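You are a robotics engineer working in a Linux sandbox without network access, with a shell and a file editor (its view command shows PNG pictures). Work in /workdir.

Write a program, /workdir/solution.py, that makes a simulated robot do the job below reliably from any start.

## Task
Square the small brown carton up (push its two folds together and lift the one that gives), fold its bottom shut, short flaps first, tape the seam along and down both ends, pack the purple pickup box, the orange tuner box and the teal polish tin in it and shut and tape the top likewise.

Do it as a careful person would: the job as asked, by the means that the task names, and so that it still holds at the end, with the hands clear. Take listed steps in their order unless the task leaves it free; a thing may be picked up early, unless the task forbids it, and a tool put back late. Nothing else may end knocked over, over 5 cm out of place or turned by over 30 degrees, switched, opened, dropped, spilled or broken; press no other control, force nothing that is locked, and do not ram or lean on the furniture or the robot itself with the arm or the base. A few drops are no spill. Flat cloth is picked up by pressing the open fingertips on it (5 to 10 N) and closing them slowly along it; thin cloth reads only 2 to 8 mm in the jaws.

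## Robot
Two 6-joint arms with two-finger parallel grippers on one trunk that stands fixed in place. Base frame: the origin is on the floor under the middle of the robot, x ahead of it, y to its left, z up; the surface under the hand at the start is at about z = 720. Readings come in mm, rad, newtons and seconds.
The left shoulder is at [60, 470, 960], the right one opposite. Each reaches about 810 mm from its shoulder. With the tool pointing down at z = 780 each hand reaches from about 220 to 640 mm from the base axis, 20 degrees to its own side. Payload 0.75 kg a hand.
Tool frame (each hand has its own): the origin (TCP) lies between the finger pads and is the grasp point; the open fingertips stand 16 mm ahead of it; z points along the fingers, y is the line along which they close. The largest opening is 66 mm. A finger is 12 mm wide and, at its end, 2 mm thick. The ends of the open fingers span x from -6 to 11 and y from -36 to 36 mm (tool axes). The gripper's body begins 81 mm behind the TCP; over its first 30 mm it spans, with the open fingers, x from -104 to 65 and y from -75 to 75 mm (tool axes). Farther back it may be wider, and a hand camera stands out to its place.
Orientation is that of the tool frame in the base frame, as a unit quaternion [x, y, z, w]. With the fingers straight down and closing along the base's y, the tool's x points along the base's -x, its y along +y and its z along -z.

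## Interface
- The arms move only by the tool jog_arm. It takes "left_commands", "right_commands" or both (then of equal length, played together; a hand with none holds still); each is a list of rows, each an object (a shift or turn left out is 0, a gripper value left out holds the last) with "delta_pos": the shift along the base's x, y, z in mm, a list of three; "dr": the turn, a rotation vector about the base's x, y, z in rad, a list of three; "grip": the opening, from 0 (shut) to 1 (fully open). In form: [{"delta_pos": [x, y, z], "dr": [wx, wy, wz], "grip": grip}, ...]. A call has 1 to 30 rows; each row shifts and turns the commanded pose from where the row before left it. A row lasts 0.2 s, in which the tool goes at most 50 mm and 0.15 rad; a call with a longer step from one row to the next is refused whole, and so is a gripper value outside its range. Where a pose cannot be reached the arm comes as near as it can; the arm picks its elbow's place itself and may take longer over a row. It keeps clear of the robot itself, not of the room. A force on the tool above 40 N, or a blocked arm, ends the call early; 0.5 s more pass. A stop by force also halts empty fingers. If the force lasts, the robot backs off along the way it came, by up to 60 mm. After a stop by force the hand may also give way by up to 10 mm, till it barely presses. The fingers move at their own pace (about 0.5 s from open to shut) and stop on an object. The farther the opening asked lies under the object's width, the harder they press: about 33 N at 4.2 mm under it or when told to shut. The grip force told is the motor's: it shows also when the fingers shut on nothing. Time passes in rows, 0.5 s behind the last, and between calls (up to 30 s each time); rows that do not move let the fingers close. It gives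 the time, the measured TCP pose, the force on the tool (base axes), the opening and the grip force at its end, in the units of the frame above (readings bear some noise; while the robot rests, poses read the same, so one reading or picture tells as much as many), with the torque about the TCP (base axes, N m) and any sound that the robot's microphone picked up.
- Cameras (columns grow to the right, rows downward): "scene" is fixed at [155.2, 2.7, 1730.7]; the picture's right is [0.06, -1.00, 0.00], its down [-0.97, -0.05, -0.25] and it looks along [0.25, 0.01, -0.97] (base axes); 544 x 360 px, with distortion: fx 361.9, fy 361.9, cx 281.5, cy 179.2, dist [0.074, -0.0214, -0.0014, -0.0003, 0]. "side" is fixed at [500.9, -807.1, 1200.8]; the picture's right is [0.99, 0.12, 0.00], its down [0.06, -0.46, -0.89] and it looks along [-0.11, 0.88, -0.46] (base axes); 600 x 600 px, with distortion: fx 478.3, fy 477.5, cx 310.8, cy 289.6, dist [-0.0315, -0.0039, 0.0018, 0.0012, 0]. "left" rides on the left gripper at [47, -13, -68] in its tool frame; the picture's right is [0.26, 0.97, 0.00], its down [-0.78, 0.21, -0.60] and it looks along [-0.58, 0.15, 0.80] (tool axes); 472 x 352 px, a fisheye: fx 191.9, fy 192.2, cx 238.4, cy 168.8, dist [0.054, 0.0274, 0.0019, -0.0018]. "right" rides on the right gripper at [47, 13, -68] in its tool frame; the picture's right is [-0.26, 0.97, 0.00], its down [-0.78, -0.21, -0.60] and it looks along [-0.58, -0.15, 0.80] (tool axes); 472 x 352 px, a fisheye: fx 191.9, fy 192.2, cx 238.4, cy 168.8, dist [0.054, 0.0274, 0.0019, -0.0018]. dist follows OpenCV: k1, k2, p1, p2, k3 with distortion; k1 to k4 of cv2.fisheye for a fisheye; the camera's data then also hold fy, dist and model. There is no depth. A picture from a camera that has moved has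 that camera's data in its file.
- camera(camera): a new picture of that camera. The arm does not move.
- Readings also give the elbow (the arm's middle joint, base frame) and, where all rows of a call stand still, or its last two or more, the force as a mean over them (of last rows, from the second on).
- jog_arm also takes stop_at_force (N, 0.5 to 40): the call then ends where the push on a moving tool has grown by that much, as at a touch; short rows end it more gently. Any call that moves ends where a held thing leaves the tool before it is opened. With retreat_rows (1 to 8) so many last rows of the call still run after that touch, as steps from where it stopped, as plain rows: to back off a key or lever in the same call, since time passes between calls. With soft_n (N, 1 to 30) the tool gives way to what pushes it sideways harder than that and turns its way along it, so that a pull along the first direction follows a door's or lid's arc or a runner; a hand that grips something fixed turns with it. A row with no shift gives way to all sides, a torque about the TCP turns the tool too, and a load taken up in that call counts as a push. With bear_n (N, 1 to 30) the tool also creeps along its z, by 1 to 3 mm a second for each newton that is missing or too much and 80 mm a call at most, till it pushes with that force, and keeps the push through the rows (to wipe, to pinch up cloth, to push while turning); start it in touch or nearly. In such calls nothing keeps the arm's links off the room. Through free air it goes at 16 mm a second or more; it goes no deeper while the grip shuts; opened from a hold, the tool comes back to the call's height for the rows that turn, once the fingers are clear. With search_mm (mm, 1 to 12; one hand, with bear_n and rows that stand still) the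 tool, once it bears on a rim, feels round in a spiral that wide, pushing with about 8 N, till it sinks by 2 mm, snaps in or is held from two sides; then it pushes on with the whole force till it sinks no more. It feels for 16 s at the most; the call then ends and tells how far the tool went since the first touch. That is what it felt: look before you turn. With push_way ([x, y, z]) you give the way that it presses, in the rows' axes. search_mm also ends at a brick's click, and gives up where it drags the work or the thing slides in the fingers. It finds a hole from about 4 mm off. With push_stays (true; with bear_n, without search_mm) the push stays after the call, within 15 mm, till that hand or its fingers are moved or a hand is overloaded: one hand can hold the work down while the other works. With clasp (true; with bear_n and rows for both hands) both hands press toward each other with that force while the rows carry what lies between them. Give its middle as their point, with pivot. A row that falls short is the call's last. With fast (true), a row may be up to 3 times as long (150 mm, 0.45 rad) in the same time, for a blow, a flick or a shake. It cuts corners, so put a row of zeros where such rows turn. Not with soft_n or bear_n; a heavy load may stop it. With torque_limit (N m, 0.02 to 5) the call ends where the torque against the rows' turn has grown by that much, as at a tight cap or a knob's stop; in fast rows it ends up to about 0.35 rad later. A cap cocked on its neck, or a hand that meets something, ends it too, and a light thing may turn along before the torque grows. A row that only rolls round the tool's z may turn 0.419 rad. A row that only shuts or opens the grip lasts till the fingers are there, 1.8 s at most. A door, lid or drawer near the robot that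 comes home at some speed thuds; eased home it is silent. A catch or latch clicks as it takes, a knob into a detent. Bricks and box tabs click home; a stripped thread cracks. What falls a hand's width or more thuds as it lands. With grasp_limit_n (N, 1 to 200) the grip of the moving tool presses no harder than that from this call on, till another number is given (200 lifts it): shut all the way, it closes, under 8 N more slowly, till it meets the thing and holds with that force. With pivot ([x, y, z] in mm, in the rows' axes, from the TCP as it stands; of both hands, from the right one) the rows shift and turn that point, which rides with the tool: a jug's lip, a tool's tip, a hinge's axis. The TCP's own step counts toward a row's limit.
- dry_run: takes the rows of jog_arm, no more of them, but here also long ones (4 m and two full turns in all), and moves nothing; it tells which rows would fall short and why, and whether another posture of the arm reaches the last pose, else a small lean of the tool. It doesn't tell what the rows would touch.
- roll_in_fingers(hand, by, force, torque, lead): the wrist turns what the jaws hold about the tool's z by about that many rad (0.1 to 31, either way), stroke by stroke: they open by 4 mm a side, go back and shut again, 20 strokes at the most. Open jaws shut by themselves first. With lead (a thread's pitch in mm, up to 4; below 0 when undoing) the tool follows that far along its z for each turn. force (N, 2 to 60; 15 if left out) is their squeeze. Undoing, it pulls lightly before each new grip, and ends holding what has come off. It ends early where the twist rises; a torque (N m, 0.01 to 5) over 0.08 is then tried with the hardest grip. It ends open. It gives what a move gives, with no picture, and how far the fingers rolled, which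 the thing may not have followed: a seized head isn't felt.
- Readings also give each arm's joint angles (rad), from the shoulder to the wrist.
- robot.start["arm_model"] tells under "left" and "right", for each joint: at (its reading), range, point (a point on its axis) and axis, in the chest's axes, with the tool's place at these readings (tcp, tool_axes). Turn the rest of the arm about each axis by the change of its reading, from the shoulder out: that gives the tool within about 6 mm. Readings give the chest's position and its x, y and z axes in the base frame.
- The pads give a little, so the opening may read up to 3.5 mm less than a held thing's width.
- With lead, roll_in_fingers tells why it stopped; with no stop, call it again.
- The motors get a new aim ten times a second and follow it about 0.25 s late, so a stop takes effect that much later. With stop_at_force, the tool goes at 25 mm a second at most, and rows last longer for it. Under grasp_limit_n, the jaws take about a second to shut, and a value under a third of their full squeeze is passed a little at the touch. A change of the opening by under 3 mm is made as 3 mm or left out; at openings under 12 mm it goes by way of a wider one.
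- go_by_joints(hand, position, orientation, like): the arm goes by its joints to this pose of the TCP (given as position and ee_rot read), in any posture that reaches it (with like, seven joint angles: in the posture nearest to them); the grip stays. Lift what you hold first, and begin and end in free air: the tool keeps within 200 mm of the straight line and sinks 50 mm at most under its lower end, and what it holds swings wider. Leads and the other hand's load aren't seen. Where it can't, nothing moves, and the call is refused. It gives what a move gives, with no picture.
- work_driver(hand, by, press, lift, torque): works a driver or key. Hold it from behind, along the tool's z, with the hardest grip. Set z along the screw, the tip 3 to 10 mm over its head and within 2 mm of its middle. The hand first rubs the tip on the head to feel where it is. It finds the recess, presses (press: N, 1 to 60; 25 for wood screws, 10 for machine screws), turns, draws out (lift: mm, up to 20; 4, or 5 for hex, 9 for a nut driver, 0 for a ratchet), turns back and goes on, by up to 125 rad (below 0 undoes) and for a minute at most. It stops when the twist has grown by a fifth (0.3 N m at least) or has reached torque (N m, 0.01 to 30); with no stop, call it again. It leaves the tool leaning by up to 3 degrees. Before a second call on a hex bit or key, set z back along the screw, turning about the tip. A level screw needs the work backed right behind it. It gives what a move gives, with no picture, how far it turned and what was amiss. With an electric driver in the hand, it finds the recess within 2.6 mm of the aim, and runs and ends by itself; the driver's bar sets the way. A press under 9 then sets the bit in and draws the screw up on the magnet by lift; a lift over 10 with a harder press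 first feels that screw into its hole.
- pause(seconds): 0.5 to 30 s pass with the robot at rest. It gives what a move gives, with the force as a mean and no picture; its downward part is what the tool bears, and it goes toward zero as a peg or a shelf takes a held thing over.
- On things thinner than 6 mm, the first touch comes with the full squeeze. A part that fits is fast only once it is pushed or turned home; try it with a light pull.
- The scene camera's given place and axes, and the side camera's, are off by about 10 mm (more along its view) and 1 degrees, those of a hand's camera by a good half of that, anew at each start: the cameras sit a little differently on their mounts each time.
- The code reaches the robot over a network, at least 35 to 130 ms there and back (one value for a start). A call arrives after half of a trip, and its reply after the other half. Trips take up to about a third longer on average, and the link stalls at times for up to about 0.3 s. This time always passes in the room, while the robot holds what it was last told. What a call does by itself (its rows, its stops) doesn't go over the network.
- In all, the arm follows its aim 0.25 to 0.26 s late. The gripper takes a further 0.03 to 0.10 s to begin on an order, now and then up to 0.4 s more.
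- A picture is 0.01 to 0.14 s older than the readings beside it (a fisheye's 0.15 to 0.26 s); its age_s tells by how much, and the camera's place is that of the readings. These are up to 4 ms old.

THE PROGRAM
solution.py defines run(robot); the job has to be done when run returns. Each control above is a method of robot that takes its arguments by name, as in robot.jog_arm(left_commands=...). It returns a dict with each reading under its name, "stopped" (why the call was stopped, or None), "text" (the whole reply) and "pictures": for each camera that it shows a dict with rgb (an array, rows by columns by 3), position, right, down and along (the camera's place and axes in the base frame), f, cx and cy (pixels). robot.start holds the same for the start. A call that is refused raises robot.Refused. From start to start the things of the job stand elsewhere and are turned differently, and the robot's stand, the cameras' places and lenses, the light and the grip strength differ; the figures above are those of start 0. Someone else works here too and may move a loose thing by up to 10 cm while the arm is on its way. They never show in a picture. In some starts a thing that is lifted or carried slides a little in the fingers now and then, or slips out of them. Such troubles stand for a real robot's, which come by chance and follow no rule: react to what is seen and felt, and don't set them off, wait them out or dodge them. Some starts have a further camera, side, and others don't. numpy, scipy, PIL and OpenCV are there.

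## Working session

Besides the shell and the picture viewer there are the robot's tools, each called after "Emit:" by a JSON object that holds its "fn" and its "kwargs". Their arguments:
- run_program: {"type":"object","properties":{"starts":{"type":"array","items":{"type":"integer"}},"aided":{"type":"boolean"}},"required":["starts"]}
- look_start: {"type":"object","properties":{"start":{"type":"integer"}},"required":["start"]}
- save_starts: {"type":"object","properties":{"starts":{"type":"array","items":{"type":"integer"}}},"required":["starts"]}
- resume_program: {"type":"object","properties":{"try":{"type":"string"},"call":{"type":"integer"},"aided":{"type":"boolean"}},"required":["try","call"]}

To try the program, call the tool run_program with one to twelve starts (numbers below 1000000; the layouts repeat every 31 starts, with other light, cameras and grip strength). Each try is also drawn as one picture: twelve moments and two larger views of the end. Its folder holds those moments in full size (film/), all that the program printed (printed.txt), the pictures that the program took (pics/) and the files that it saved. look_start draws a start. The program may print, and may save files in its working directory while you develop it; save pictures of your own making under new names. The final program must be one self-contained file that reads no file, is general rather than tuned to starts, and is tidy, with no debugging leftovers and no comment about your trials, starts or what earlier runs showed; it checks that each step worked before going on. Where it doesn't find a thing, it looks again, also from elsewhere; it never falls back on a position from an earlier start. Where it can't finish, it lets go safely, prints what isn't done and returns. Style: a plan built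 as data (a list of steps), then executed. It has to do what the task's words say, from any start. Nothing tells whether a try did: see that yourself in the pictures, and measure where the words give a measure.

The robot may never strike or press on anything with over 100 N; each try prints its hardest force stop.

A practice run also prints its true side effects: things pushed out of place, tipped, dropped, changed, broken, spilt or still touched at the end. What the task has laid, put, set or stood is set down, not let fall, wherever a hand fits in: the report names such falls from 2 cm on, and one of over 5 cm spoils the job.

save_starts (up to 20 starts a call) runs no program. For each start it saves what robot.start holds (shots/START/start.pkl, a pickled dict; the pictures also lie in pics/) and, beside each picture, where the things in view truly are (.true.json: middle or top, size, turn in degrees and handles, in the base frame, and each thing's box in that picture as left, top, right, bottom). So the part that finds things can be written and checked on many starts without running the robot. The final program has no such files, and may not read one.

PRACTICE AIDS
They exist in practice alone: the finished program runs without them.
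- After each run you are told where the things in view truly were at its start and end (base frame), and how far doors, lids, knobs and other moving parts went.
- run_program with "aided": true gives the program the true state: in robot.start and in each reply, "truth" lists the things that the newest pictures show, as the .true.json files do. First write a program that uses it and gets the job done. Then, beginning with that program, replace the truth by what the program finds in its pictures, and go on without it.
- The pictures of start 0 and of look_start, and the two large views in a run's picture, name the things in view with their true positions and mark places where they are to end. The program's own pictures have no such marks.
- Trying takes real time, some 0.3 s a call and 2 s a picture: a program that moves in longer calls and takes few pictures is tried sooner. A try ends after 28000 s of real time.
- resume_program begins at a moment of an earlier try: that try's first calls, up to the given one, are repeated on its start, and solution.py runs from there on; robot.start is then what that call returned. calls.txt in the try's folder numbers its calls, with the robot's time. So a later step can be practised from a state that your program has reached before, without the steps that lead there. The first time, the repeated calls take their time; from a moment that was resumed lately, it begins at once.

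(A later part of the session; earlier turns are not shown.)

```bash
cd /workdir && cat src/f_job.py src/g_square.py
```

```text
# ---------------------------------------------------------------------------------------------------------------------
# What is known of the bench, and the moves and looks that all steps share
# ---------------------------------------------------------------------------------------------------------------------
PARK = (285, 552, 1090, 20, 10, 0)
LOOKOUTS = [(450, 200, 920, -80, 50, 160), (280, -30, 940, 10, 25, -5), (330, 100, 970, -30, 20, 0),
            (420, 220, 920, -125, 35, -35), (270, -30, 930, 20, 50, -130), (260, 290, 920, -80, 30, -25)]


def posture(hand, row):
    """Joint angles for a row of x, y, z, azimuth, tilt and roll of the left hand; mirrored for the right one."""
    x, y, z, toward, tilt, roll = row
    return hand.track([Pose(vec(x, y * hand.side, z), aim(toward * hand.side, tilt, roll * hand.side))], False)[0][0]


def lack(have, ample):
    """A cost that is 0 where there is ample room and 1 where there is none."""
    return max(0.0, 1 - have / ample) ** 2


def strain(hand, poses, boxes):
    """The cost of following the poses past the boxes, and the joint angles to begin with."""
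    options, steps = [], in_step({hand: poses}, 200, 50)[hand]
    hardest = int(np.argmax([norm(pose.force) for pose in steps]))
    for flipped in (False, True):
        q, room = hand.track(steps, flipped)
        cost = lack(room, 0.2) + 0.02 * (flipped != (hand.joints[4] < 0))
        if cost < 30:
            stretch = norm(hand.pose(q[hardest] + hand.give(q[hardest], steps[hardest])).p - hand.pose(q[hardest]).p)
            cost += lack(64 - stretch, 16) + lack(hand.clearance(q, boxes, max(pose.gap or 0 for pose in poses)).min(), 25)
        options.append((cost, q[0]))
    return min(options, key=lambda option: option[0])


def room_for(thing, boxes):
    """How far the thing keeps off the boxes, seen from above."""
    corners = np.array([box.corners() for box in thing.boxes()])[:, BOX_EDGES]
    points = corners[:, :, :1] + (corners[:, :, 1:] - corners[:, :, :1]) * np.linspace(0, 1, 5)[:, None]
    return min(replace(box, size=box.size + Z * 400).distance(points).min() for box in boxes)


def descend(cost, values, steps):
    """Values near the given ones at which the cost is low, by trying ever shorter steps along each of them."""
    values = np.array(values, float)
    best = cost(values)
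    for size in (1, 0.5, 0.25):
        for _ in range(6):
            tries = [values + step * size for step in np.concatenate([np.diag(steps), -np.diag(steps)])]
            costs = [cost(attempt) for attempt in tries]
            if min(costs) >= best:
                break
            best, values = min(costs), tries[int(np.argmin(costs))]
    return best, values


def minimise(cost, *ranges):
    """The least cost and its values, from the best few points of a grid."""
    starts = sorted(product(*ranges), key=cost)[:3]
    return min((descend(cost, start, [(r[1] - r[0]) / 2 for r in ranges]) for start in starts), key=lambda found: found[0])


class Job(Rig):
    def __init__(self, robot):
        super().__init__(robot)
        self.errors = {name: np.zeros(6) for name in ('scene', 'side') if name in robot.start['pictures']}
        self.things, self.leaflet = {}, []

    @property
    def carton(self):
        return self.things['carton']

    def obstacles(self, *but):
        return self.leaflet + [box for name, thing in self.things.items() if name not in but for box in thing.boxes()]

    def views(self, *hands, fixed=True):
        """New pictures from the hands' cameras and from those that stand still."""
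        if hands:
            self.wait(0.5)
        return [view_of(self.call('camera', camera=name)['pictures'][name], name, self.hands, self.errors.get(name))
                for name in [*(self.errors if fixed else ()), *(hand.name for hand in hands)]]

    def park(self, *hands):
        for hand in hands or self.hands:
            if np.abs(posture(hand, PARK) - hand.joints).max() > 0.15:
                self.swing(hand, posture(hand, PARK), self.obstacles(), JAWS)

    def reach(self, hand, poses, *touched):
        """Go to the first pose in a posture from which the hand can follow the rest."""
        cost, q = strain(hand, poses, self.obstacles(*touched))
        if cost > 2.5:
            raise Trouble(f'the {hand.name} hand has no room for its next move')
        self.swing(hand, q, self.obstacles(), poses[0].gap)

    def grasp(self, hand, what, least, most, force=200):
        self.grip({hand: 0}, grasp_limit_n=force)
        if not least < hand.gap < most:
            raise Trouble(f'the {what} is not between the fingers')

    def effort(self, paths, *touched):
        boxes = self.obstacles(*touched)
        return sum(strain(hand, poses, boxes)[0] for hand, poses in paths.items())

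    def both(self, pairs):
        """Paths for the two hands from pairs of poses."""
        return {hand: list(poses) for hand, poses in zip(self.hands, zip(*pairs))}

    def look(self, name, views, guesses=(), radius=0, angle=0):
        """Bring a thing's place up to date, searching so far round the guesses. False if it is not seen there."""
        guesses = list(guesses or [self.things[name]])
        others = [other for key, other in self.things.items() if key not in (name, 'board')]
        if radius:
            afar, yaws = [view for view in views if not view.hand], np.arange(-angle, angle + 1, 3)
            peaks = sorted((peak for guess in guesses for peak in sweep(guess, afar, radius, yaws)), key=lambda peak: -peak[0])
            guesses = guesses[:1] + [guess for _, guess in peaks[:5]]
        (found,), result = max((refine([guess], views, guess.spread, others=others) for guess in guesses),
                               key=lambda found: found[1].score)
        seen = result.match > 0.4 and result.count > 12
        if seen:
            self.things[name] = found
        self.noted(name, found, result)
        return seen

    def see(self, name, *guesses):
        """Find a thing again, with the hands out of the way."""
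        self.park()
        views = self.views()
        if not any(self.look(name, views, guesses, radius, angle) for radius, angle in ((39, 15), (126, 36))):
            raise Trouble(f'the {name} is not where or as it should be')
        return self.things[name]

    def check(self, name, *hands):
        """A last look at a thing from the hands that are about to touch it."""
        before = self.things[name]
        if not self.look(name, self.views(*hands)) or norm(self.things[name].middle - before.middle) > 20:
            raise Trouble(f'the {name} has moved')
        return self.things[name]

    def noted(self, *what):
        pass

    def find(self, name, thing, around, radius):
        """Look for a thing that lies flat: from above, and failing that from the side and with the hands."""
        def all_views():
            yield from self.views()
            for hand, row in product(self.hands, LOOKOUTS[1:3]):
                self.park(self.other(hand))
                self.swing(hand, posture(hand, row), self.obstacles(), JAWS)
                yield from self.views(hand, fixed=False)

        self.things.pop(name, None)
        for view in all_views():
            if self.spot_in(view, name, thing, around, radius):
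                return
        raise Trouble(f'the {name} is not to be seen')

    def spot_in(self, view, name, thing, around, radius):
        usable = view.usable.copy()
        for box in self.obstacles('board', *(goods() if name == 'board' else ())):
            view.leave_out(box.corners(), 0)
        found, view.usable = spot(thing, view, around, radius), usable
        if found:
            self.things[name] = found
        return bool(found)


def survey(job):
    """Find all things, and learn from them where the cameras and the fingertips truly are."""
    job.things.clear()
    job.park()
    fixed = job.views()
    job.leaflet = find_leaflet(fixed[0])
    wanted = [('carton', flat_carton(), vec(400, -150, 0), 280), ('board', order_board(), vec(420, 200, 0), 280),
              *((name, thing, vec(420, 200, 0), 330) for name, thing in goods().items()),
              ('gun', Gun(vec(0, 0, TABLE + 29), np.eye(3)), vec(400, -480, 0), 240)]
    for name, *search in wanted:
        if not job.spot_in(fixed[0], name, *search):
            job.find(name, *search)
            job.park()
    views = list(fixed)
    for hand in job.hands:
        for row in LOOKOUTS:
            job.swing(hand, posture(hand, row), job.obstacles(), JAWS)
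            views += job.views(hand, fixed=False)
        job.park(hand)
    marks = ['carton', 'board', 'purple box', 'orange box']
    fitted, offs = calibrate([job.things[name] for name in marks], views, job.hands)
    if fixed[0] not in offs or min(sum(view.hand is hand for view in offs) for hand in job.hands) < 4:
        raise Trouble('the pictures do not agree with each other')
    job.errors = {view.name: offs[view] for view in fixed if view in offs}
    job.things.update(zip(marks, fitted))
    views = job.views()
    for name, *search in wanted:
        if name not in marks or not job.look(name, views):
            del job.things[name]
            if not job.spot_in(views[0], name, *search):
                job.find(name, *search)
            job.look(name, views)
    job.gun_home = job.things['gun']


# ---------------------------------------------------------------------------------------------------------------------
# Squaring the carton up and standing it on end
# ---------------------------------------------------------------------------------------------------------------------
WORK = (385, -120, -55)
PUSH = 18
OPENING = [(8, PUSH), (14, PUSH), (20, 15), (30, 10), (38, 7), *((angle, 5) for angle in range(45, 121, 5)), (125, 6), (131, 7)]


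def squeezing(fold, way, angle, widest, push):
    """Both hands at the folds of the lying carton, which stands open by the angle and has been open by the widest."""
    share, rise = np.interp(widest, (40, 100), (0, 1)), 0.75 * max(0, angle - 90)
    hinge = at_height(fold, TABLE) + way * (LONG + 45 * share)
    near = hinge - LONG * (way * cosd(rise) - Z * sind(rise))
    far = hinge + Z * 2 + SHORT * (way * cosd(angle - rise) + Z * sind(angle - rise))
    force = unit(far - near) * push
    backstop = aim(azimuth(way), np.interp(widest, (40, 75, 125), (18, 40, 44)))
    lifter = aim(azimuth(-way), np.interp(angle, (45, 90, 125), (24, 52, 62)))
    return (Pose.touching(near - way * 12 + Z * min(4, 20 * share), backstop, TIP_LOW, 40,
                          force * 0.75 - Z * min(14, 1.5 * push) * (widest <= 40)),
            Pose.touching(far, lifter, TIP_HIGH, 40, -force))


def opening_paths(job, carton):
    way = carton.axes[:, 0]
    fold = carton.at(-1, -1) - way * 9
    first = squeezing(fold, way, carton.shear, carton.shear, 0)
    stages = [squeezing(fold, way, angle, angle, push) for angle, push in ((2, PUSH), (40, 7), (75, 5), (100, 5), (131, 7))]
    return job.both([(first[0] + Z * 60, first[1] + (way * 18 + Z * 60)), *stages, squeezing(fold, way, 60, 131, 0)])


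def raising(carton, dip=48):
    """The right hand's way to a pinch on the lying carton's short bottom flap, and on with it till it stands."""
    out, goal = carton.axes[:, 2], standing_carton(*WORK, BOTTOM).moved([0, 0, 180])
    x, z = out * sind(dip) - carton.slant * cosd(dip), -out * cosd(dip) - carton.slant * sind(dip)
    pinch = Pose(carton.hinge(RIGHT, BOTTOM)[0] + out * (FLAP - 22) - carton.slant * 12, np.column_stack([x, np.cross(z, x), z]), 40)
    whole = turn_between(carton.axes, goal.axes)
    stages = [replace(carton, middle=carton.middle + Z * 60)] + [
        replace(carton, middle=at_height(carton.middle + (goal.middle - carton.middle) * share, TABLE + 185),
                axes=rotation(whole * share) @ carton.axes) for share in np.linspace(0, 1, 7)[1:]]
    return [pinch + (Z * 40 - z * 66), pinch + -z * 60, pinch] + [carton.holding(pinch, stage) for stage in [*stages, goal]]


def opening_effort(job, carton):
    tube = carton.moved([*carton.axes[:2, 0] * 36, 0]).sheared(82)
    return (job.effort(opening_paths(job, carton), 'carton') + job.effort({job.right: raising(tube)}, 'carton') / 2
            + lack(room_for(carton, job.obstacles('carton')), 25) + lack(room_for(tube, [PLATE, *job.obstacles('carton')]), 25))


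def dragging(job, carton, goal):
    """Poses that press on the flat carton and slide it to the goal. One hand can shift it; a turn takes two."""
    whole = wrap(goal.yaw - carton.yaw)
    off_axis = 116 - whole / 2 - carton.yaw
    reach = 1 / max(abs(cosd(off_axis)) / 155, abs(sind(off_axis)) / 102)
    spokes = {job.left: (0, reach, 12), job.right: (180, 100, 10)} if abs(whole) > 1 else {job.right: (94, 0, 0)}
    paths = {hand: [] for hand in spokes}
    for share, (hand, (offset, radius, tilt)) in product(np.linspace(0, 1, 5), spokes.items()):
        spoke = 116 + offset + whole * (share - 0.5)
        point = carton.middle + (goal.middle - carton.middle) * share + heading(spoke) * radius
        paths[hand].append(Pose.touching(at_height(point, TABLE + 9), aim(spoke + 180, tilt), TIP_LOW, JAWS, -Z * 8))
    return {hand: [replace(path[0] + Z * 50, force=(0, 0, 0)), *path] for hand, path in paths.items()}


def drag(job, goal):
    paths = dragging(job, job.carton, goal)
    for hand, path in paths.items():
        job.reach(hand, path, 'carton')
    job.check('carton')
    job.settle({hand: path[0] + -Z * 36 for hand, path in paths.items()})
    for hand, path in paths.items():
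        job.feel(hand, path[1])
    job.settle({hand: path[1:] for hand, path in paths.items()}, within=4, speed=45, spin=14)
    sh(job, 'slid to %s %d' % (goal.middle.round(), goal.yaw), *paths)
    job.release(*paths)
    job.shift({hand: Z * 50 for hand in paths})
    job.see('carton', goal)


def lay_out(job):
    """Slide the flat carton to where both hands have room to square it up."""
    def placed(place, yaw):
        return job.carton.placed(vec(*place[:2], 0), yaw)

    def turning_effort(place):
        room = min(room_for(placed(place, yaw + needed * share), job.obstacles('carton')) for share in np.linspace(0, 1, 7))
        return (job.effort(dragging(job, placed(place, yaw), placed(place, yaw + stroke)), 'carton') + lack(room, 20)
                + norm(place - job.carton.middle[:2]) / 400)

    least, best = minimise(lambda values: opening_effort(job, placed(values, values[2])),
                           range(385, 480, 30), range(-240, -90, 35), range(-100, -50, 15))
    log('  best', best, round(least, 2), 'now', round(opening_effort(job, job.carton), 2))
    for _ in range(14):
        yaw, needed = job.carton.yaw, wrap(best[2] - job.carton.yaw)
        stroke = np.clip(needed, -45, 45)
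        if not job.carton.flat or opening_effort(job, job.carton) < least + 0.15:
            return
        if abs(needed) < 4:
            if norm(job.carton.middle[:2] - best[:2]) < 8:
                return
            drag(job, placed(best, yaw))
        elif needed == stroke and job.effort(dragging(job, job.carton, placed(best, best[2])), 'carton') < 0.6:
            drag(job, placed(best, best[2]))
        else:
            cost, hub = minimise(turning_effort, range(300, 440, 40), range(-220, -80, 40))
            drag(job, placed(hub, yaw + stroke * (norm(job.carton.middle[:2] - hub) < 16 or turning_effort(job.carton.middle[:2]) < cost + 0.3)))
    raise Trouble('the flat carton does not slide as it should')


def square_up(job):
    """Push the two folds together, lift the right one and bend the walls so far over that they stay open."""
    left, right = job.hands
    if job.carton.shear > 62:
        return
    lay_out(job)
    for hand, path in opening_paths(job, job.carton).items():
        job.reach(hand, path, 'carton')
    carton = job.check('carton', left, right)
    way, start = carton.axes[:, 0], 2 if carton.flat else carton.shear
    fold = carton.at(-1, -1) - way * 9
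    backstop, lifter = squeezing(fold, way, start, min(start, 40), 0)
    job.settle({left: backstop + Z * 11, right: lifter + (way * 18 + Z * 9)})
    job.feel(left, backstop)
    if carton.flat:
        job.feel(right, lifter + (way * 18 - Z * 1.6))
        job.move({right: lifter + way * 18}, speed=15)
        sh(job, 'down %s %s' % (left.bias, right.bias), left, right)
        for push in (5, 11, PUSH, PUSH):
            job.move(job.both([squeezing(fold, way, 2, 2, push)]), speed=20)
            off = right.at.p - right.goal.p
            sh(job, 'ramp', left, right)
            if left.at.p[2] > left.goal.p[2] + 5 or norm(left.at.p - left.goal.p) > 20:
                raise Trouble('the left fingers have slipped over the fold')
            right.learn(way * (off @ way))
            right.sag = right.sag - Z * np.clip(off[2] / 2, -2, 2)
    for part in (OPENING[:2], OPENING[2:5], OPENING[5:14], OPENING[14:]):
        job.move(job.both([squeezing(fold, way, angle, angle, push) for angle, push in [(start, 0)] * (not carton.flat) + part if angle >= start]), speed=40)
        sh(job, 'th%d' % part[-1][0], left, right)
    job.wait(9)
    job.move(job.both([squeezing(fold, way, angle, 131, max(0, angle - 70) / 18) for angle in range(125, 59, -5)]), speed=50)
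    job.shift({left: Z * 6 - way * 10, right: way * 50})
    job.shift({left: Z * 150 - way * 30, right: Z * 60})
    job.things['carton'] = tube = carton.moved([*way[:2] * 36, 0]).sheared(80)
    if job.see('carton', tube, tube.sheared(55), tube.sheared(30), tube.sheared(2)).shear <= 62:
        raise Trouble('the carton has not opened')


def stand_up(job):
    """Pinch a bottom flap and stand the carton on its top flaps."""
    hand = job.right
    job.reach(hand, raising(job.carton), 'carton')
    _, before, pinch, *carry, end = raising(job.check('carton', hand))
    job.settle({hand: [before, pinch]}, speed=70)
    job.grasp(hand, 'flap', 0.3, 8)
    sh(job, 'pinched', hand)
    job.move({hand: carry[0]}, speed=70)
    job.settle({hand: [*carry[1:], end + Z * 12]}, speed=110, spin=28)
    sh(job, 'low', hand)
    job.move({hand: end}, speed=20)
    job.grip({hand: 36})
    sh(job, 'down', hand)
    job.shift({hand: -end.R[:, 2] * 80}, speed=80)
    job.things['carton'] = stood = standing_carton(*WORK, BOTTOM)
    job.see('carton', *(stood.sheared(shear) for shear in (76, 64, 88)))
```

```bash
cd /workdir && cat src/h_flaps.py src/y_plan.py src/z_dev.py tools/mock.py tools/mock_x.py
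```

```text
# ---------------------------------------------------------------------------------------------------------------------
# Folding the upper flaps of the standing carton
# ---------------------------------------------------------------------------------------------------------------------
HANDED = 1
STANCES = list(product((0, -8, 8), (54, 48, 60)))


def pinching(carton, roll):
    """The hand's pose with the right short flap between its fingers, from above."""
    hinge, out = carton.hinge(RIGHT)
    return Pose(hinge + Z * (FLAP - 20), aim(azimuth(out) + roll, 0), 36)


def set_in_place(job, goal, bend):
    """Carry the carton by a short flap to the goal. Bending that flap in makes the walls stand square."""
    def path(carton, roll):
        pinch, end = pinching(carton, roll), pinching(goal, roll)
        hinge, out = goal.hinge(RIGHT)
        bent = [replace(end.turned(np.cross(out, Z), angle, hinge), force=-Z * 3) for angle in np.linspace(0, bend, 5)]
        return [pinch + Z * 60, pinch, pinch + Z * 14, end + Z * 14, end, *bent]

    hand = job.right
    roll = min((90, -90), key=lambda roll: job.effort({hand: path(job.carton, roll)}, 'carton'))
    job.reach(hand, path(job.carton, roll), 'carton')
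    _, pinch, *rest = path(job.check('carton', hand), roll)
    job.settle({hand: pinch + Z * 45}, speed=70)
    job.move({hand: pinch}, speed=60)
    job.grasp(hand, 'flap', 0.3, 8)
    lifted, over, down, *bent = [replace(pose, gap=None) for pose in rest]
    job.settle({hand: [lifted, over]}, speed=60, spin=20)
    job.move({hand: down}, speed=25)
    sh(job, 'down', hand)
    if bend:
        job.move({hand: bent}, spin=18)
        job.wait(2)
        sh(job, 'bent', hand)
        job.move({hand: [bent[3], replace(bent[2], force=(0, 0, 0))]}, spin=18)
    job.grip({hand: 40})
    job.shift({hand: -hand.at.R[:, 2] * 80}, speed=80)
    return job.see('carton', goal.bent(0, bend / 2, 0, 0))


def from_end(carton, hand, stance, depth, side, height, roll=0, gap=0, force=(0, 0, 0)):
    """A hand that reaches in from its own end of the carton, swerved and tilted by the stance.

    Its inner fingertip lies so far in from that end, in from the hand's own long flap, and above the hinges."""
    along = carton.axes[:, 0] * hand.side
    inward = np.cross(Z, along) * HANDED
    R = aim(azimuth(along) + stance[0], stance[1])
    point = carton.middle + along * (depth - LONG / 2) + inward * (side - SHORT / 2) + Z * (LONG_HINGE + height)
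    return Pose.touching(point, turn(np.cross(Z, inward), roll) @ R, TIP + Y * np.sign(R[:, 1] @ inward) * gap / 2, gap,
                         along * force[0] + inward * force[1] - Z * force[2])


def short_push(carton, hand, stance):
    arc = [from_end(carton, hand, stance, 45 * sind(bend) - 5 * cosd(bend), 70, 45 * cosd(bend) + 7 * sind(bend) - 3.5,
                    force=(push * cosd(bend), 0, push * sind(bend)))
           for bend, push in ((0, 3), (15, 6), (30, 5), (50, 4), (70, 4), (90, 4), (104, 4))]
    return [from_end(carton, hand, stance, -35, 70, 90), from_end(carton, hand, stance, -25, 70, 42), *arc,
            from_end(carton, hand, stance, 5, 70, 45), from_end(carton, hand, stance, -35, 70, 90)]


def forking(carton, hand, stance):
    """Open fingers astride a long flap: the inner one holds the short flap down, the outer one rolls the long flap over."""
    def on_rim(roll, gap, side, push):
        pose = from_end(carton, hand, stance, 38, side, 0, roll, gap, (0, push, 14))
        finger = gripper_parts(gap, hand.side)[0 if pose.contact[1] > 0 else 1] @ pose.R.T + pose.p - pose.point()
        tips, roots, along = finger[:4], finger[8:12], carton.axes[:, 0] * hand.side
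        share = (-38 - tips @ along) / ((roots - tips) @ along)
        return pose + -Z * ((tips + (roots - tips) * share[:, None])[:, 2].min() + 2)

    return [from_end(carton, hand, stance, *place, gap=JAWS) for place in ((-35, 34, 90), (-25, 34, 36), (20, 34, 30))] + [
        on_rim(*stage) for stage in ((0, 66, 34, 0), (22, 66, 35, 1), (36, 64, 37, 4), (46, 57, 39, 5), (54, 46, 42, 4),
                                     (58, 35, 44, 3), (60, 24, 46, 2))] + [
        from_end(carton, hand, stance, depth, 48, height, 56, 60) for depth, height in ((38, 9), (-30, 14), (-40, 70))]


def long_push(carton, hand, stance):
    stance = (stance[0], stance[1] - 8)
    arc = [from_end(carton, hand, stance, 100, 46 * sind(bend) - 4 * cosd(bend), 46 * cosd(bend) + 7 * sind(bend),
                    force=(0, push * cosd(bend), push * sind(bend)))
           for bend, push in ((15, 0), (30, 2), (45, 4), (60, 5), (75, 6), (90, 8))]
    return [from_end(carton, hand, stance, 70, -20, 120), from_end(carton, hand, stance, 100, -12, 55), *arc,
            from_end(carton, hand, stance, 100, 5, 60), from_end(carton, hand, stance, 60, -10, 130)]


def take_stance(job, moves):
    """Bring both hands to where they can best make the moves, and give their paths after a last look."""
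    stances = {}
    for hand in job.hands:
        stances[hand] = min(STANCES, key=lambda stance: job.effort({hand: moves(job.carton, hand, stance)}, 'carton')
                            + STANCES.index(stance) / 50)
        job.reach(hand, moves(job.carton, hand, stances[hand]), 'carton')
    log('  stances', *stances.values())
    carton = job.check('carton', *job.hands)
    return list(zip(*(moves(carton, hand, stances[hand]) for hand in job.hands)))


def follow(job, pairs, bearing=False, **options):
    """Move both hands on, then make up for how far each has been pushed aside. Bearing hands find their own height."""
    job.move(job.both(pairs), **options)
    sh(job, '', *job.hands)
    for hand in job.hands:
        hand.sag = hand.sag - np.clip(at_height(hand.miss, 0) * 0.6, -8, 8)
        if bearing:
            hand.learn(Z * np.clip(hand.miss[2], -5, 5))


def fold_short_flaps(job):
    goal = standing_carton(*WORK, job.carton.upper_end)
    if abs(job.carton.shear - 90) > 4 or job.carton.upper_end == BOTTOM and job.carton.bends[BOTTOM, RIGHT] < 12:
        if abs(set_in_place(job, goal, 44).shear - 90) > 5:
            raise Trouble('the walls do not stand square')
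    _, ready, *arc, back, clear = take_stance(job, short_push)
    job.settle(job.both([ready]))
    follow(job, arc[:3], speed=25)
    follow(job, arc[3:], speed=40)
    job.wait(4)
    job.release(*job.hands)
    job.move(job.both([back, clear]), speed=80)
    bends = job.see('carton', job.carton.bent(0, 58, 0, 58)).bends[job.carton.upper_end]
    if min(bends[[LEFT, RIGHT]]) < 42:
        raise Trouble('a short flap has not stayed folded')


def fold_long_flaps(job):
    if min(job.carton.bends[job.carton.upper_end, [FRONT, BACK]]) < 27:
        _, ready, over, down, *rolls, loose, out, clear = take_stance(job, forking)
        job.settle(job.both([ready]))
        job.move(job.both([over]), speed=50)
        for pair in [down, down, *rolls, rolls[-1]]:
            follow(job, [pair], bearing=True, speed=35, spin=20)
        job.views()
        job.wait(5)
        for hand in job.hands:
            hand.sag = hand.sag / 2
        job.move(job.both([loose]), speed=30)
        sh(job, 'loose', *job.hands)
        job.move(job.both([out, clear]), speed=60)
        job.see('carton', *(job.carton.bent(*bends) for bends in ((33, 84, 33, 84), (15, 70, 15, 70))))
    _, ready, *arc, back, clear = take_stance(job, long_push)
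    job.settle(job.both([ready]))
    for part in (arc[:2], arc[2:4], arc[4:]):
        follow(job, part, speed=30)
    job.wait(5)
    job.release(*job.hands)
    job.move(job.both([back, clear]), speed=80)
    bends = job.see('carton', *(job.carton.bent(*bends) for bends in ((54, 87, 54, 87), (30, 80, 30, 80)))).bends[job.carton.upper_end]
    if min(bends[[FRONT, BACK]]) < 42:
        raise Trouble('a long flap has not stayed folded')


# ---------------------------------------------------------------------------------------------------------------------
# The plan
# ---------------------------------------------------------------------------------------------------------------------
PLAN = [
    ('look round and calibrate', survey),
    ('square the carton up', square_up),
    ('stand it on end', stand_up),
]


# ===== development harness =====
import builtins, glob, io, os, pickle, time, traceback
np.set_printoptions(precision=1, suppress=True, linewidth=200)
def log(*a):
    t = ' '.join(str(np.round(x, 1)) if isinstance(x, (float, np.floating)) else str(x) for x in a)
    t = re.sub(r'\s+', ' ', t).replace('[ ', '[').replace(' ]', ']'); t = re.sub(r'\.([\] ])', r'\1', t).replace('-0 ', '0 ').replace('-0]', '0]')
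    with open('log.txt', 'a') as f: builtins.print(SPY.n, t, file=f)
print = log
class _P(pickle.Pickler):
    def persistent_id(s, o):
        if isinstance(o, Spy): return 'robot'
        if isinstance(o, type) and globals().get(o.__name__) is o: return o.__name__
class _U(pickle.Unpickler):
    def persistent_load(s, i): return globals().get('SPY') if i == 'robot' else globals()[i]
def dumps(o): f = io.BytesIO(); _P(f).dump(o); return f.getvalue()
def loads(b): return _U(io.BytesIO(b)).load()
class Spy:
    def __init__(s, robot): s.r, s.n, s.truth, s.start, s.Refused, s.job, s.shots = robot, 0, {}, robot.start, robot.Refused, None, []; s.take(robot.start)
    def take(s, r):
        for t in r.get('truth') or []:
            k = t['name'].replace('small brown ', ''); old = s.truth.get(k)
            if old and 'centre' in t and not k.startswith('carton ') and norm(vec(*t['centre']) - old['centre']) > 12 and getattr(s.job, 'handling', None) != k: s.moved = getattr(s, 'moved', []) + [(s.n, k)]
            s.truth[k] = dict(t, n=s.n)
    def __getattr__(s, name):
        if name not in ('jog_arm', 'camera', 'pause', 'go_by_joints'): raise AttributeError(name)
        def call(**k):
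            try: r = getattr(s.r, name)(**k)
            except s.Refused as e: s.n += 1; log('  REFUSED', name, str(e)[:150]); raise
            s.n += 1; s.take(r)
            extra = [l for l in r['text'].split('\n') if l and not l.startswith(('clock', 'left_', 'right_', 'chest', 'left joints', 'right joints', 'stops so far', 'stopped in'))]
            if name != 'camera' and (extra or r['stopped'] and 'as was asked' not in r['stopped']): log('  !', (r['stopped'] or '')[:110], ' '.join(extra)[:160])
            if name == 'camera' and s.job:
                pickle.dump((r['pictures'][k['camera']], s.truth, dumps(s.job.hands)), open('s%04d_%s.pkl' % (s.n, k['camera']), 'wb'))
            return r
        return call
NAMES = {'carton': 'carton', 'board': 'order board', 'purple box': 'purple pickup box', 'orange box': 'orange tuner box', 'tin': 'teal polish tin', 'gun': 'red tape gun'}
def true_carton(T, shear=90, still=False):
    ALL = T
    T = {k[7:]: t for k, t in T.items() if k.startswith('carton ') and 'pivot' in t}
    n = max(t.get('n', 0) for t in T.values()); T = {k: t for k, t in T.items() if t.get('n', 0) == n or still}
    th = [180 - t['now'] if k == 'back wall' else t['now'] for k, t in T.items() if k.endswith('wall')]
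    m = Carton(vec(0, 0, 0), np.eye(3), th[0] if th else shear, np.zeros((2, 4))); A, B = [], []; g = m.slant; o = np.cross(g, Z)
    for k, t in T.items():
        w = k.split()
        if w[1] == 'wall': p, ax = m.at(*{'right': (1, -1), 'back': (1, 1), 'left': (-1, 1)}[w[0]]), Z
        else:
            e = 1 if w[1] == 'bottom' else -1; m.bends[(e + 1) // 2, ['front', 'right', 'back', 'left'].index(w[0])] = t['now']
            p, ax = {'front': (m.at(0, -1, e * 50.5) - Y * 1.7, -X), 'back': (m.at(0, 1, e * 50.5) + Y * 1.7, X), 'right': (m.at(1, 0, e * 47) + o * 1.7, -g), 'left': (m.at(-1, 0, e * 47) - o * 1.7, g)}[w[0]]; ax = ax * e
        A += [p - ax * 30, p + ax * 30]; B += [vec(*t['pivot']) - vec(*t['axis']) * 30, vec(*t['pivot']) + vec(*t['axis']) * 30]
    A, B = np.array(A), np.array(B)
    if np.linalg.svd(A - A.mean(0))[1][1] < 10: return true_carton(ALL, shear, True) if not still else m
    R = Rotation.align_vectors(B - B.mean(0), A - A.mean(0))[0].as_matrix()
    if abs(R[2, 2]) > 0.7 and R[:, 0] @ heading(-55) < 0: return Carton(B.mean(0) - R @ A.mean(0), R * (-1, -1, 1), m.shear, np.roll(m.bends, 2, 1))
    return Carton(B.mean(0) - R @ A.mean(0), R, m.shear, m.bends)
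def true_things(t):
    out = {'carton': true_carton(t, still=True)}
    for k, o in {**goods(), 'board': Block(vec(0, 0, TABLE + 4.5), np.eye(3), vec(150, 290, 9), 'any'), 'gun': Gun(vec(0, 0, TABLE + 29), np.eye(3))}.items():
        if NAMES[k] in t: out[k] = o.placed(vec(*t[NAMES[k]]['centre']), t[NAMES[k]]['yaw'])
    return out

def gauge(job, p=None):
    if not hasattr(job, 'shift0'):
        T = true_things(SPY.truth); ks = [k for k in ('carton', 'board') if k in T]; job.shift0 = np.mean([(job.things[k].middle - T[k].middle) * (1, 1, 0) for k in ks[:1]], 0)
    return job.shift0
def truth_of(job, name):
    if name == 'carton': t = true_carton(SPY.truth, job.carton.shear)
    else:
        T = SPY.truth[NAMES[name]]; t = job.things[name].placed(vec(*T['centre']), T['yaw']); t.middle[2] = T['centre'][2]; t.tilt = T['tilt']
    t.middle = t.middle + getattr(job, 'shift0', 0); return t
def told(c):
    tip = np.degrees(np.arccos(np.abs(c.axes[2]).max()))
    return 'C%s d%.0f%s th%.0f%s' % (c.middle.round().astype(int), c.yaw, ' tip%.0f' % tip if tip > 1.5 else '', c.shear, ''.join(' %s%s' % (n, b.round().astype(int)) for n, b in zip('TB', c.bends) if np.abs(b).max() > 2.5 and b.min() < 87))
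def sh(job, tag='', *hands):
    log(tag, *['%s e%s f%s%s' % (h.name[0], (h.at.p - h.goal.p).round(), h.force.round(), ' o%.0f' % h.gap if h.gap < 65 else '') for h in hands], told(truth_of(job, 'carton')) if SPY.truth else '')
def noted(job, name, found, result):
    if not SPY.truth or name != 'carton' and NAMES[name] not in SPY.truth: return log('  look', name, 'm%.2f n%d' % (result.match, result.count), told(found) if name == 'carton' else found.middle.round())
    if not hasattr(job, 'shift0'): return
    t = truth_of(job, name); e = np.r_[(found.middle - t.middle)[:2], 0 if name == 'tin' else wrap(found.yaw - t.yaw, 180)]
    log('  look', name[:6], 'm%.2f n%d' % (result.match, result.count), 'err', e.round(), *(('th%.0f' % (found.shear - t.shear), '' if t.lying else (found.bends - t.bends)[t.upper_end].round(), told(t)) if name == 'carton' else ()))
Job.noted = noted
def run(robot):
    global SPY
    SPY = Spy(robot); job = SPY.job = Job(SPY); first = 0; marks = {}
    for f in glob.glob('/workdir/runs/%s/marks.pkl' % globals().get('RESUME', 'none')):
        for n, (k, blob, truth) in pickle.load(open(f, 'rb')).items():
            old = loads(blob)
            if abs(old.reply['clock'] - robot.start['clock']) < 3 and all(norm(h.reading.p - g.reading.p) < 1 for h, g in zip(old.hands, job.hands)) and n:
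                SPY.n, first, SPY.job, SPY.truth = n, k, old, {**truth, **{k: dict(t, n=n) for k, t in SPY.truth.items()}}; marks = {m: v for m, v in pickle.load(open(f, 'rb')).items() if m <= n}; log('resumed', f, k)
    job = SPY.job
    try:
        for k, (what, do, *arguments) in list(enumerate(PLAN))[first:globals().get('LAST')]:
            job.reply = {key: v for key, v in job.reply.items() if key != 'pictures'}; marks[SPY.n] = (k, dumps(job), dict(SPY.truth)); pickle.dump(marks, open('marks.pkl', 'wb'))
            t0 = time.process_time(); log('==', k, what, 't%d' % job.reply['clock'])
            (globals().get('attempt') if globals().get('RETRY') else lambda job, what, do, *a: do(job, *a))(job, what, do, *arguments)
            if k == 0 and SPY.truth:
                T = true_things(SPY.truth); gauge(job); log('  gauge', job.shift0, *[n[0] + str(np.r_[(t.middle - T[n].middle - job.shift0)[:2], 0 if n == 'tin' else wrap(t.yaw - T[n].yaw, 180)].round()) for n, t in job.things.items() if n in T])
        job.reply = {key: v for key, v in job.reply.items() if key != 'pictures'}; marks[SPY.n] = (k + 1, dumps(job), dict(SPY.truth)); pickle.dump(marks, open('marks.pkl', 'wb'))
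        log('== end t%d cpu%d' % (job.reply['clock'], time.process_time()), getattr(SPY, 'moved', ''))
    except Exception as e:
        log('FAILED', repr(e) if isinstance(e, Trouble) else traceback.format_exc()[-500:], [(f.name, f.lineno) for f in traceback.extract_tb(e.__traceback__)[2:5]], getattr(SPY, 'moved', '')); job.views(*job.hands); sh(job, '', *job.hands)
"""Kinematic smoke test of the whole plan, without vision: mock.py [-v] [-a step] starts..."""
exec(open('/workdir/tools/env3.py').read())
import traceback
V = '-v' in sys.argv
def log(*a):
    if V: print('   ', *a)
def sh(job, tag='', *h): log(tag)
class Mock:
    class Refused(Exception): pass
    def __init__(s, r):
        s.start = r; s.H = {n: Hand(n) for n in ('left', 'right')}; s.t = 0; s.n = 0; s.worst = (99, ''); s.what = ''
        for h in s.H.values(): h.read(r); h.cmd = h.pose(h.joints)
    def line(s): return [f.lineno for f in traceback.extract_stack() if re.search('/src/[g-y]', f.filename)][-1:].__repr__()
    def reply(s):
        s.n += 1; o = {'text': '', 'stopped': None, 'clock': s.t}
        for n, h in s.H.items(): o.update({n + '_position': h.cmd.p, n + '_ee_rot': Rotation.from_matrix(h.cmd.R).as_quat(), n + '_joint angles': np.insert(h.joints, 2, 0), n + '_ft_force': np.zeros(3), n + '_opening': h.gap})
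        return o
    def jog_arm(s, **k):
        rows = {n: k[n + '_commands'] for n in s.H if n + '_commands' in k}
        for i in range(len(next(iter(rows.values())))):
            s.t += 0.2
            for n in rows:
                h, row = s.H[n], rows[n][i]; assert norm(vec(*row['delta_pos'])) <= 50 and norm(vec(*row['dr'])) <= 0.15 and len(rows[n]) <= 30
                h.cmd = Pose(h.cmd.p + row['delta_pos'], rotation(np.degrees(row['dr'])) @ h.cmd.R); q = h.joints_near(h.cmd, h.joints)
                bad = norm(h.pose(q).p - h.cmd.p) > 1 or (q < LOWEST).any() or (q > HIGHEST).any()
                if bad or np.abs(q - h.joints).max() > 0.9: s.faults.add((s.what, n, 'LIMIT' if bad else 'jump', s.line()))
                h.joints = q; h.gap = row.get('grip', h.gap / JAWS) * JAWS
        s.t += 0.6; return s.reply()
    def pause(s, seconds): s.t += seconds; return s.reply()
    def go_by_joints(s, hand, position, orientation, like):
        h = s.H[hand]; h.joints = np.delete(like, 2); h.cmd = h.pose(h.joints); s.t += 3; return s.reply()
_move = Rig.move
def move(job, goals, speed=150, spin=35, **o):
    rows = in_step({h: [h.goal, *(p if isinstance(p, list) else [p])] for h, p in goals.items()}, 150, 35); q = {h: h.joints for h in job.hands}; M = job.robot
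    for i in range(len(next(iter(rows.values())))):
        for h in rows: q[h] = h.joints_near(rows[h][i], q[h])
        for h in rows:
            gap = rows[h][i].gap if rows[h][i].gap is not None else h.gap
            for k, boxes in (('plate', []), ('hands', job.other(h).boxes(q[job.other(h)])[2:]), ('things', job.obstacles('carton', 'board', *getattr(job, 'exempt', ())))):
                c = h.clearance(q[h][None], boxes, gap)[0]
                if c < 3: key = (M.what, h.name[0], k, M.line()); M.near[key] = min(M.near.get(key, 9), int(c)); break
    return _move(job, goals, speed, spin, **o)
Rig.move = move
Job.views = lambda job, *h, **k: []
def look(job, name, views, guesses=(), *a, **k):
    if guesses: job.things[name] = guesses[0]
    return True
Job.look = look
def touch(job, hand, way, expected, *a, **k): job.shift({hand: way * expected}); hand.halt(); return True
Job.touch = touch
Job.grasp = lambda job, hand, what, least, most, force=200: job.grip({hand: (least + most) / 2})
if os.path.exists('/workdir/tools/mock_x.py'): exec(open('/workdir/tools/mock_x.py').read())
for s in [int(a) for a in sys.argv[1:] if a.isdigit()] or range(31):
    job = job_for(s); job.robot = M = Mock(job.robot.start); M.faults = set(); M.near = {}; job.gun_home = job.things['gun']; t0 = time.time(); ts = []
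    try:
        job.park()
        for what, do, *a in PLAN[1:]:
            M.what = what[:14]; log('==', what); do(job, *a); ts.append(int(M.t))
    except Trouble as e: print(s, 'TROUBLE', what, e, [(f.name, f.lineno) for f in traceback.extract_tb(e.__traceback__)[1:4]])
    print(s, 't', ts, 'calls', M.n, 'cpu %d' % (time.time() - t0), *sorted(M.faults, key=str), *['%s:%d' % (' '.join(k), v) for k, v in M.near.items()])
_commands = Hand.commands
def commands(h, goals):
    out = _commands(h, [replace(g, force=(0, 0, 0)) for g in goals]); h.goal = goals[-1]; return out
Hand.commands = commands
FRICTION = FRICTION * 0
```

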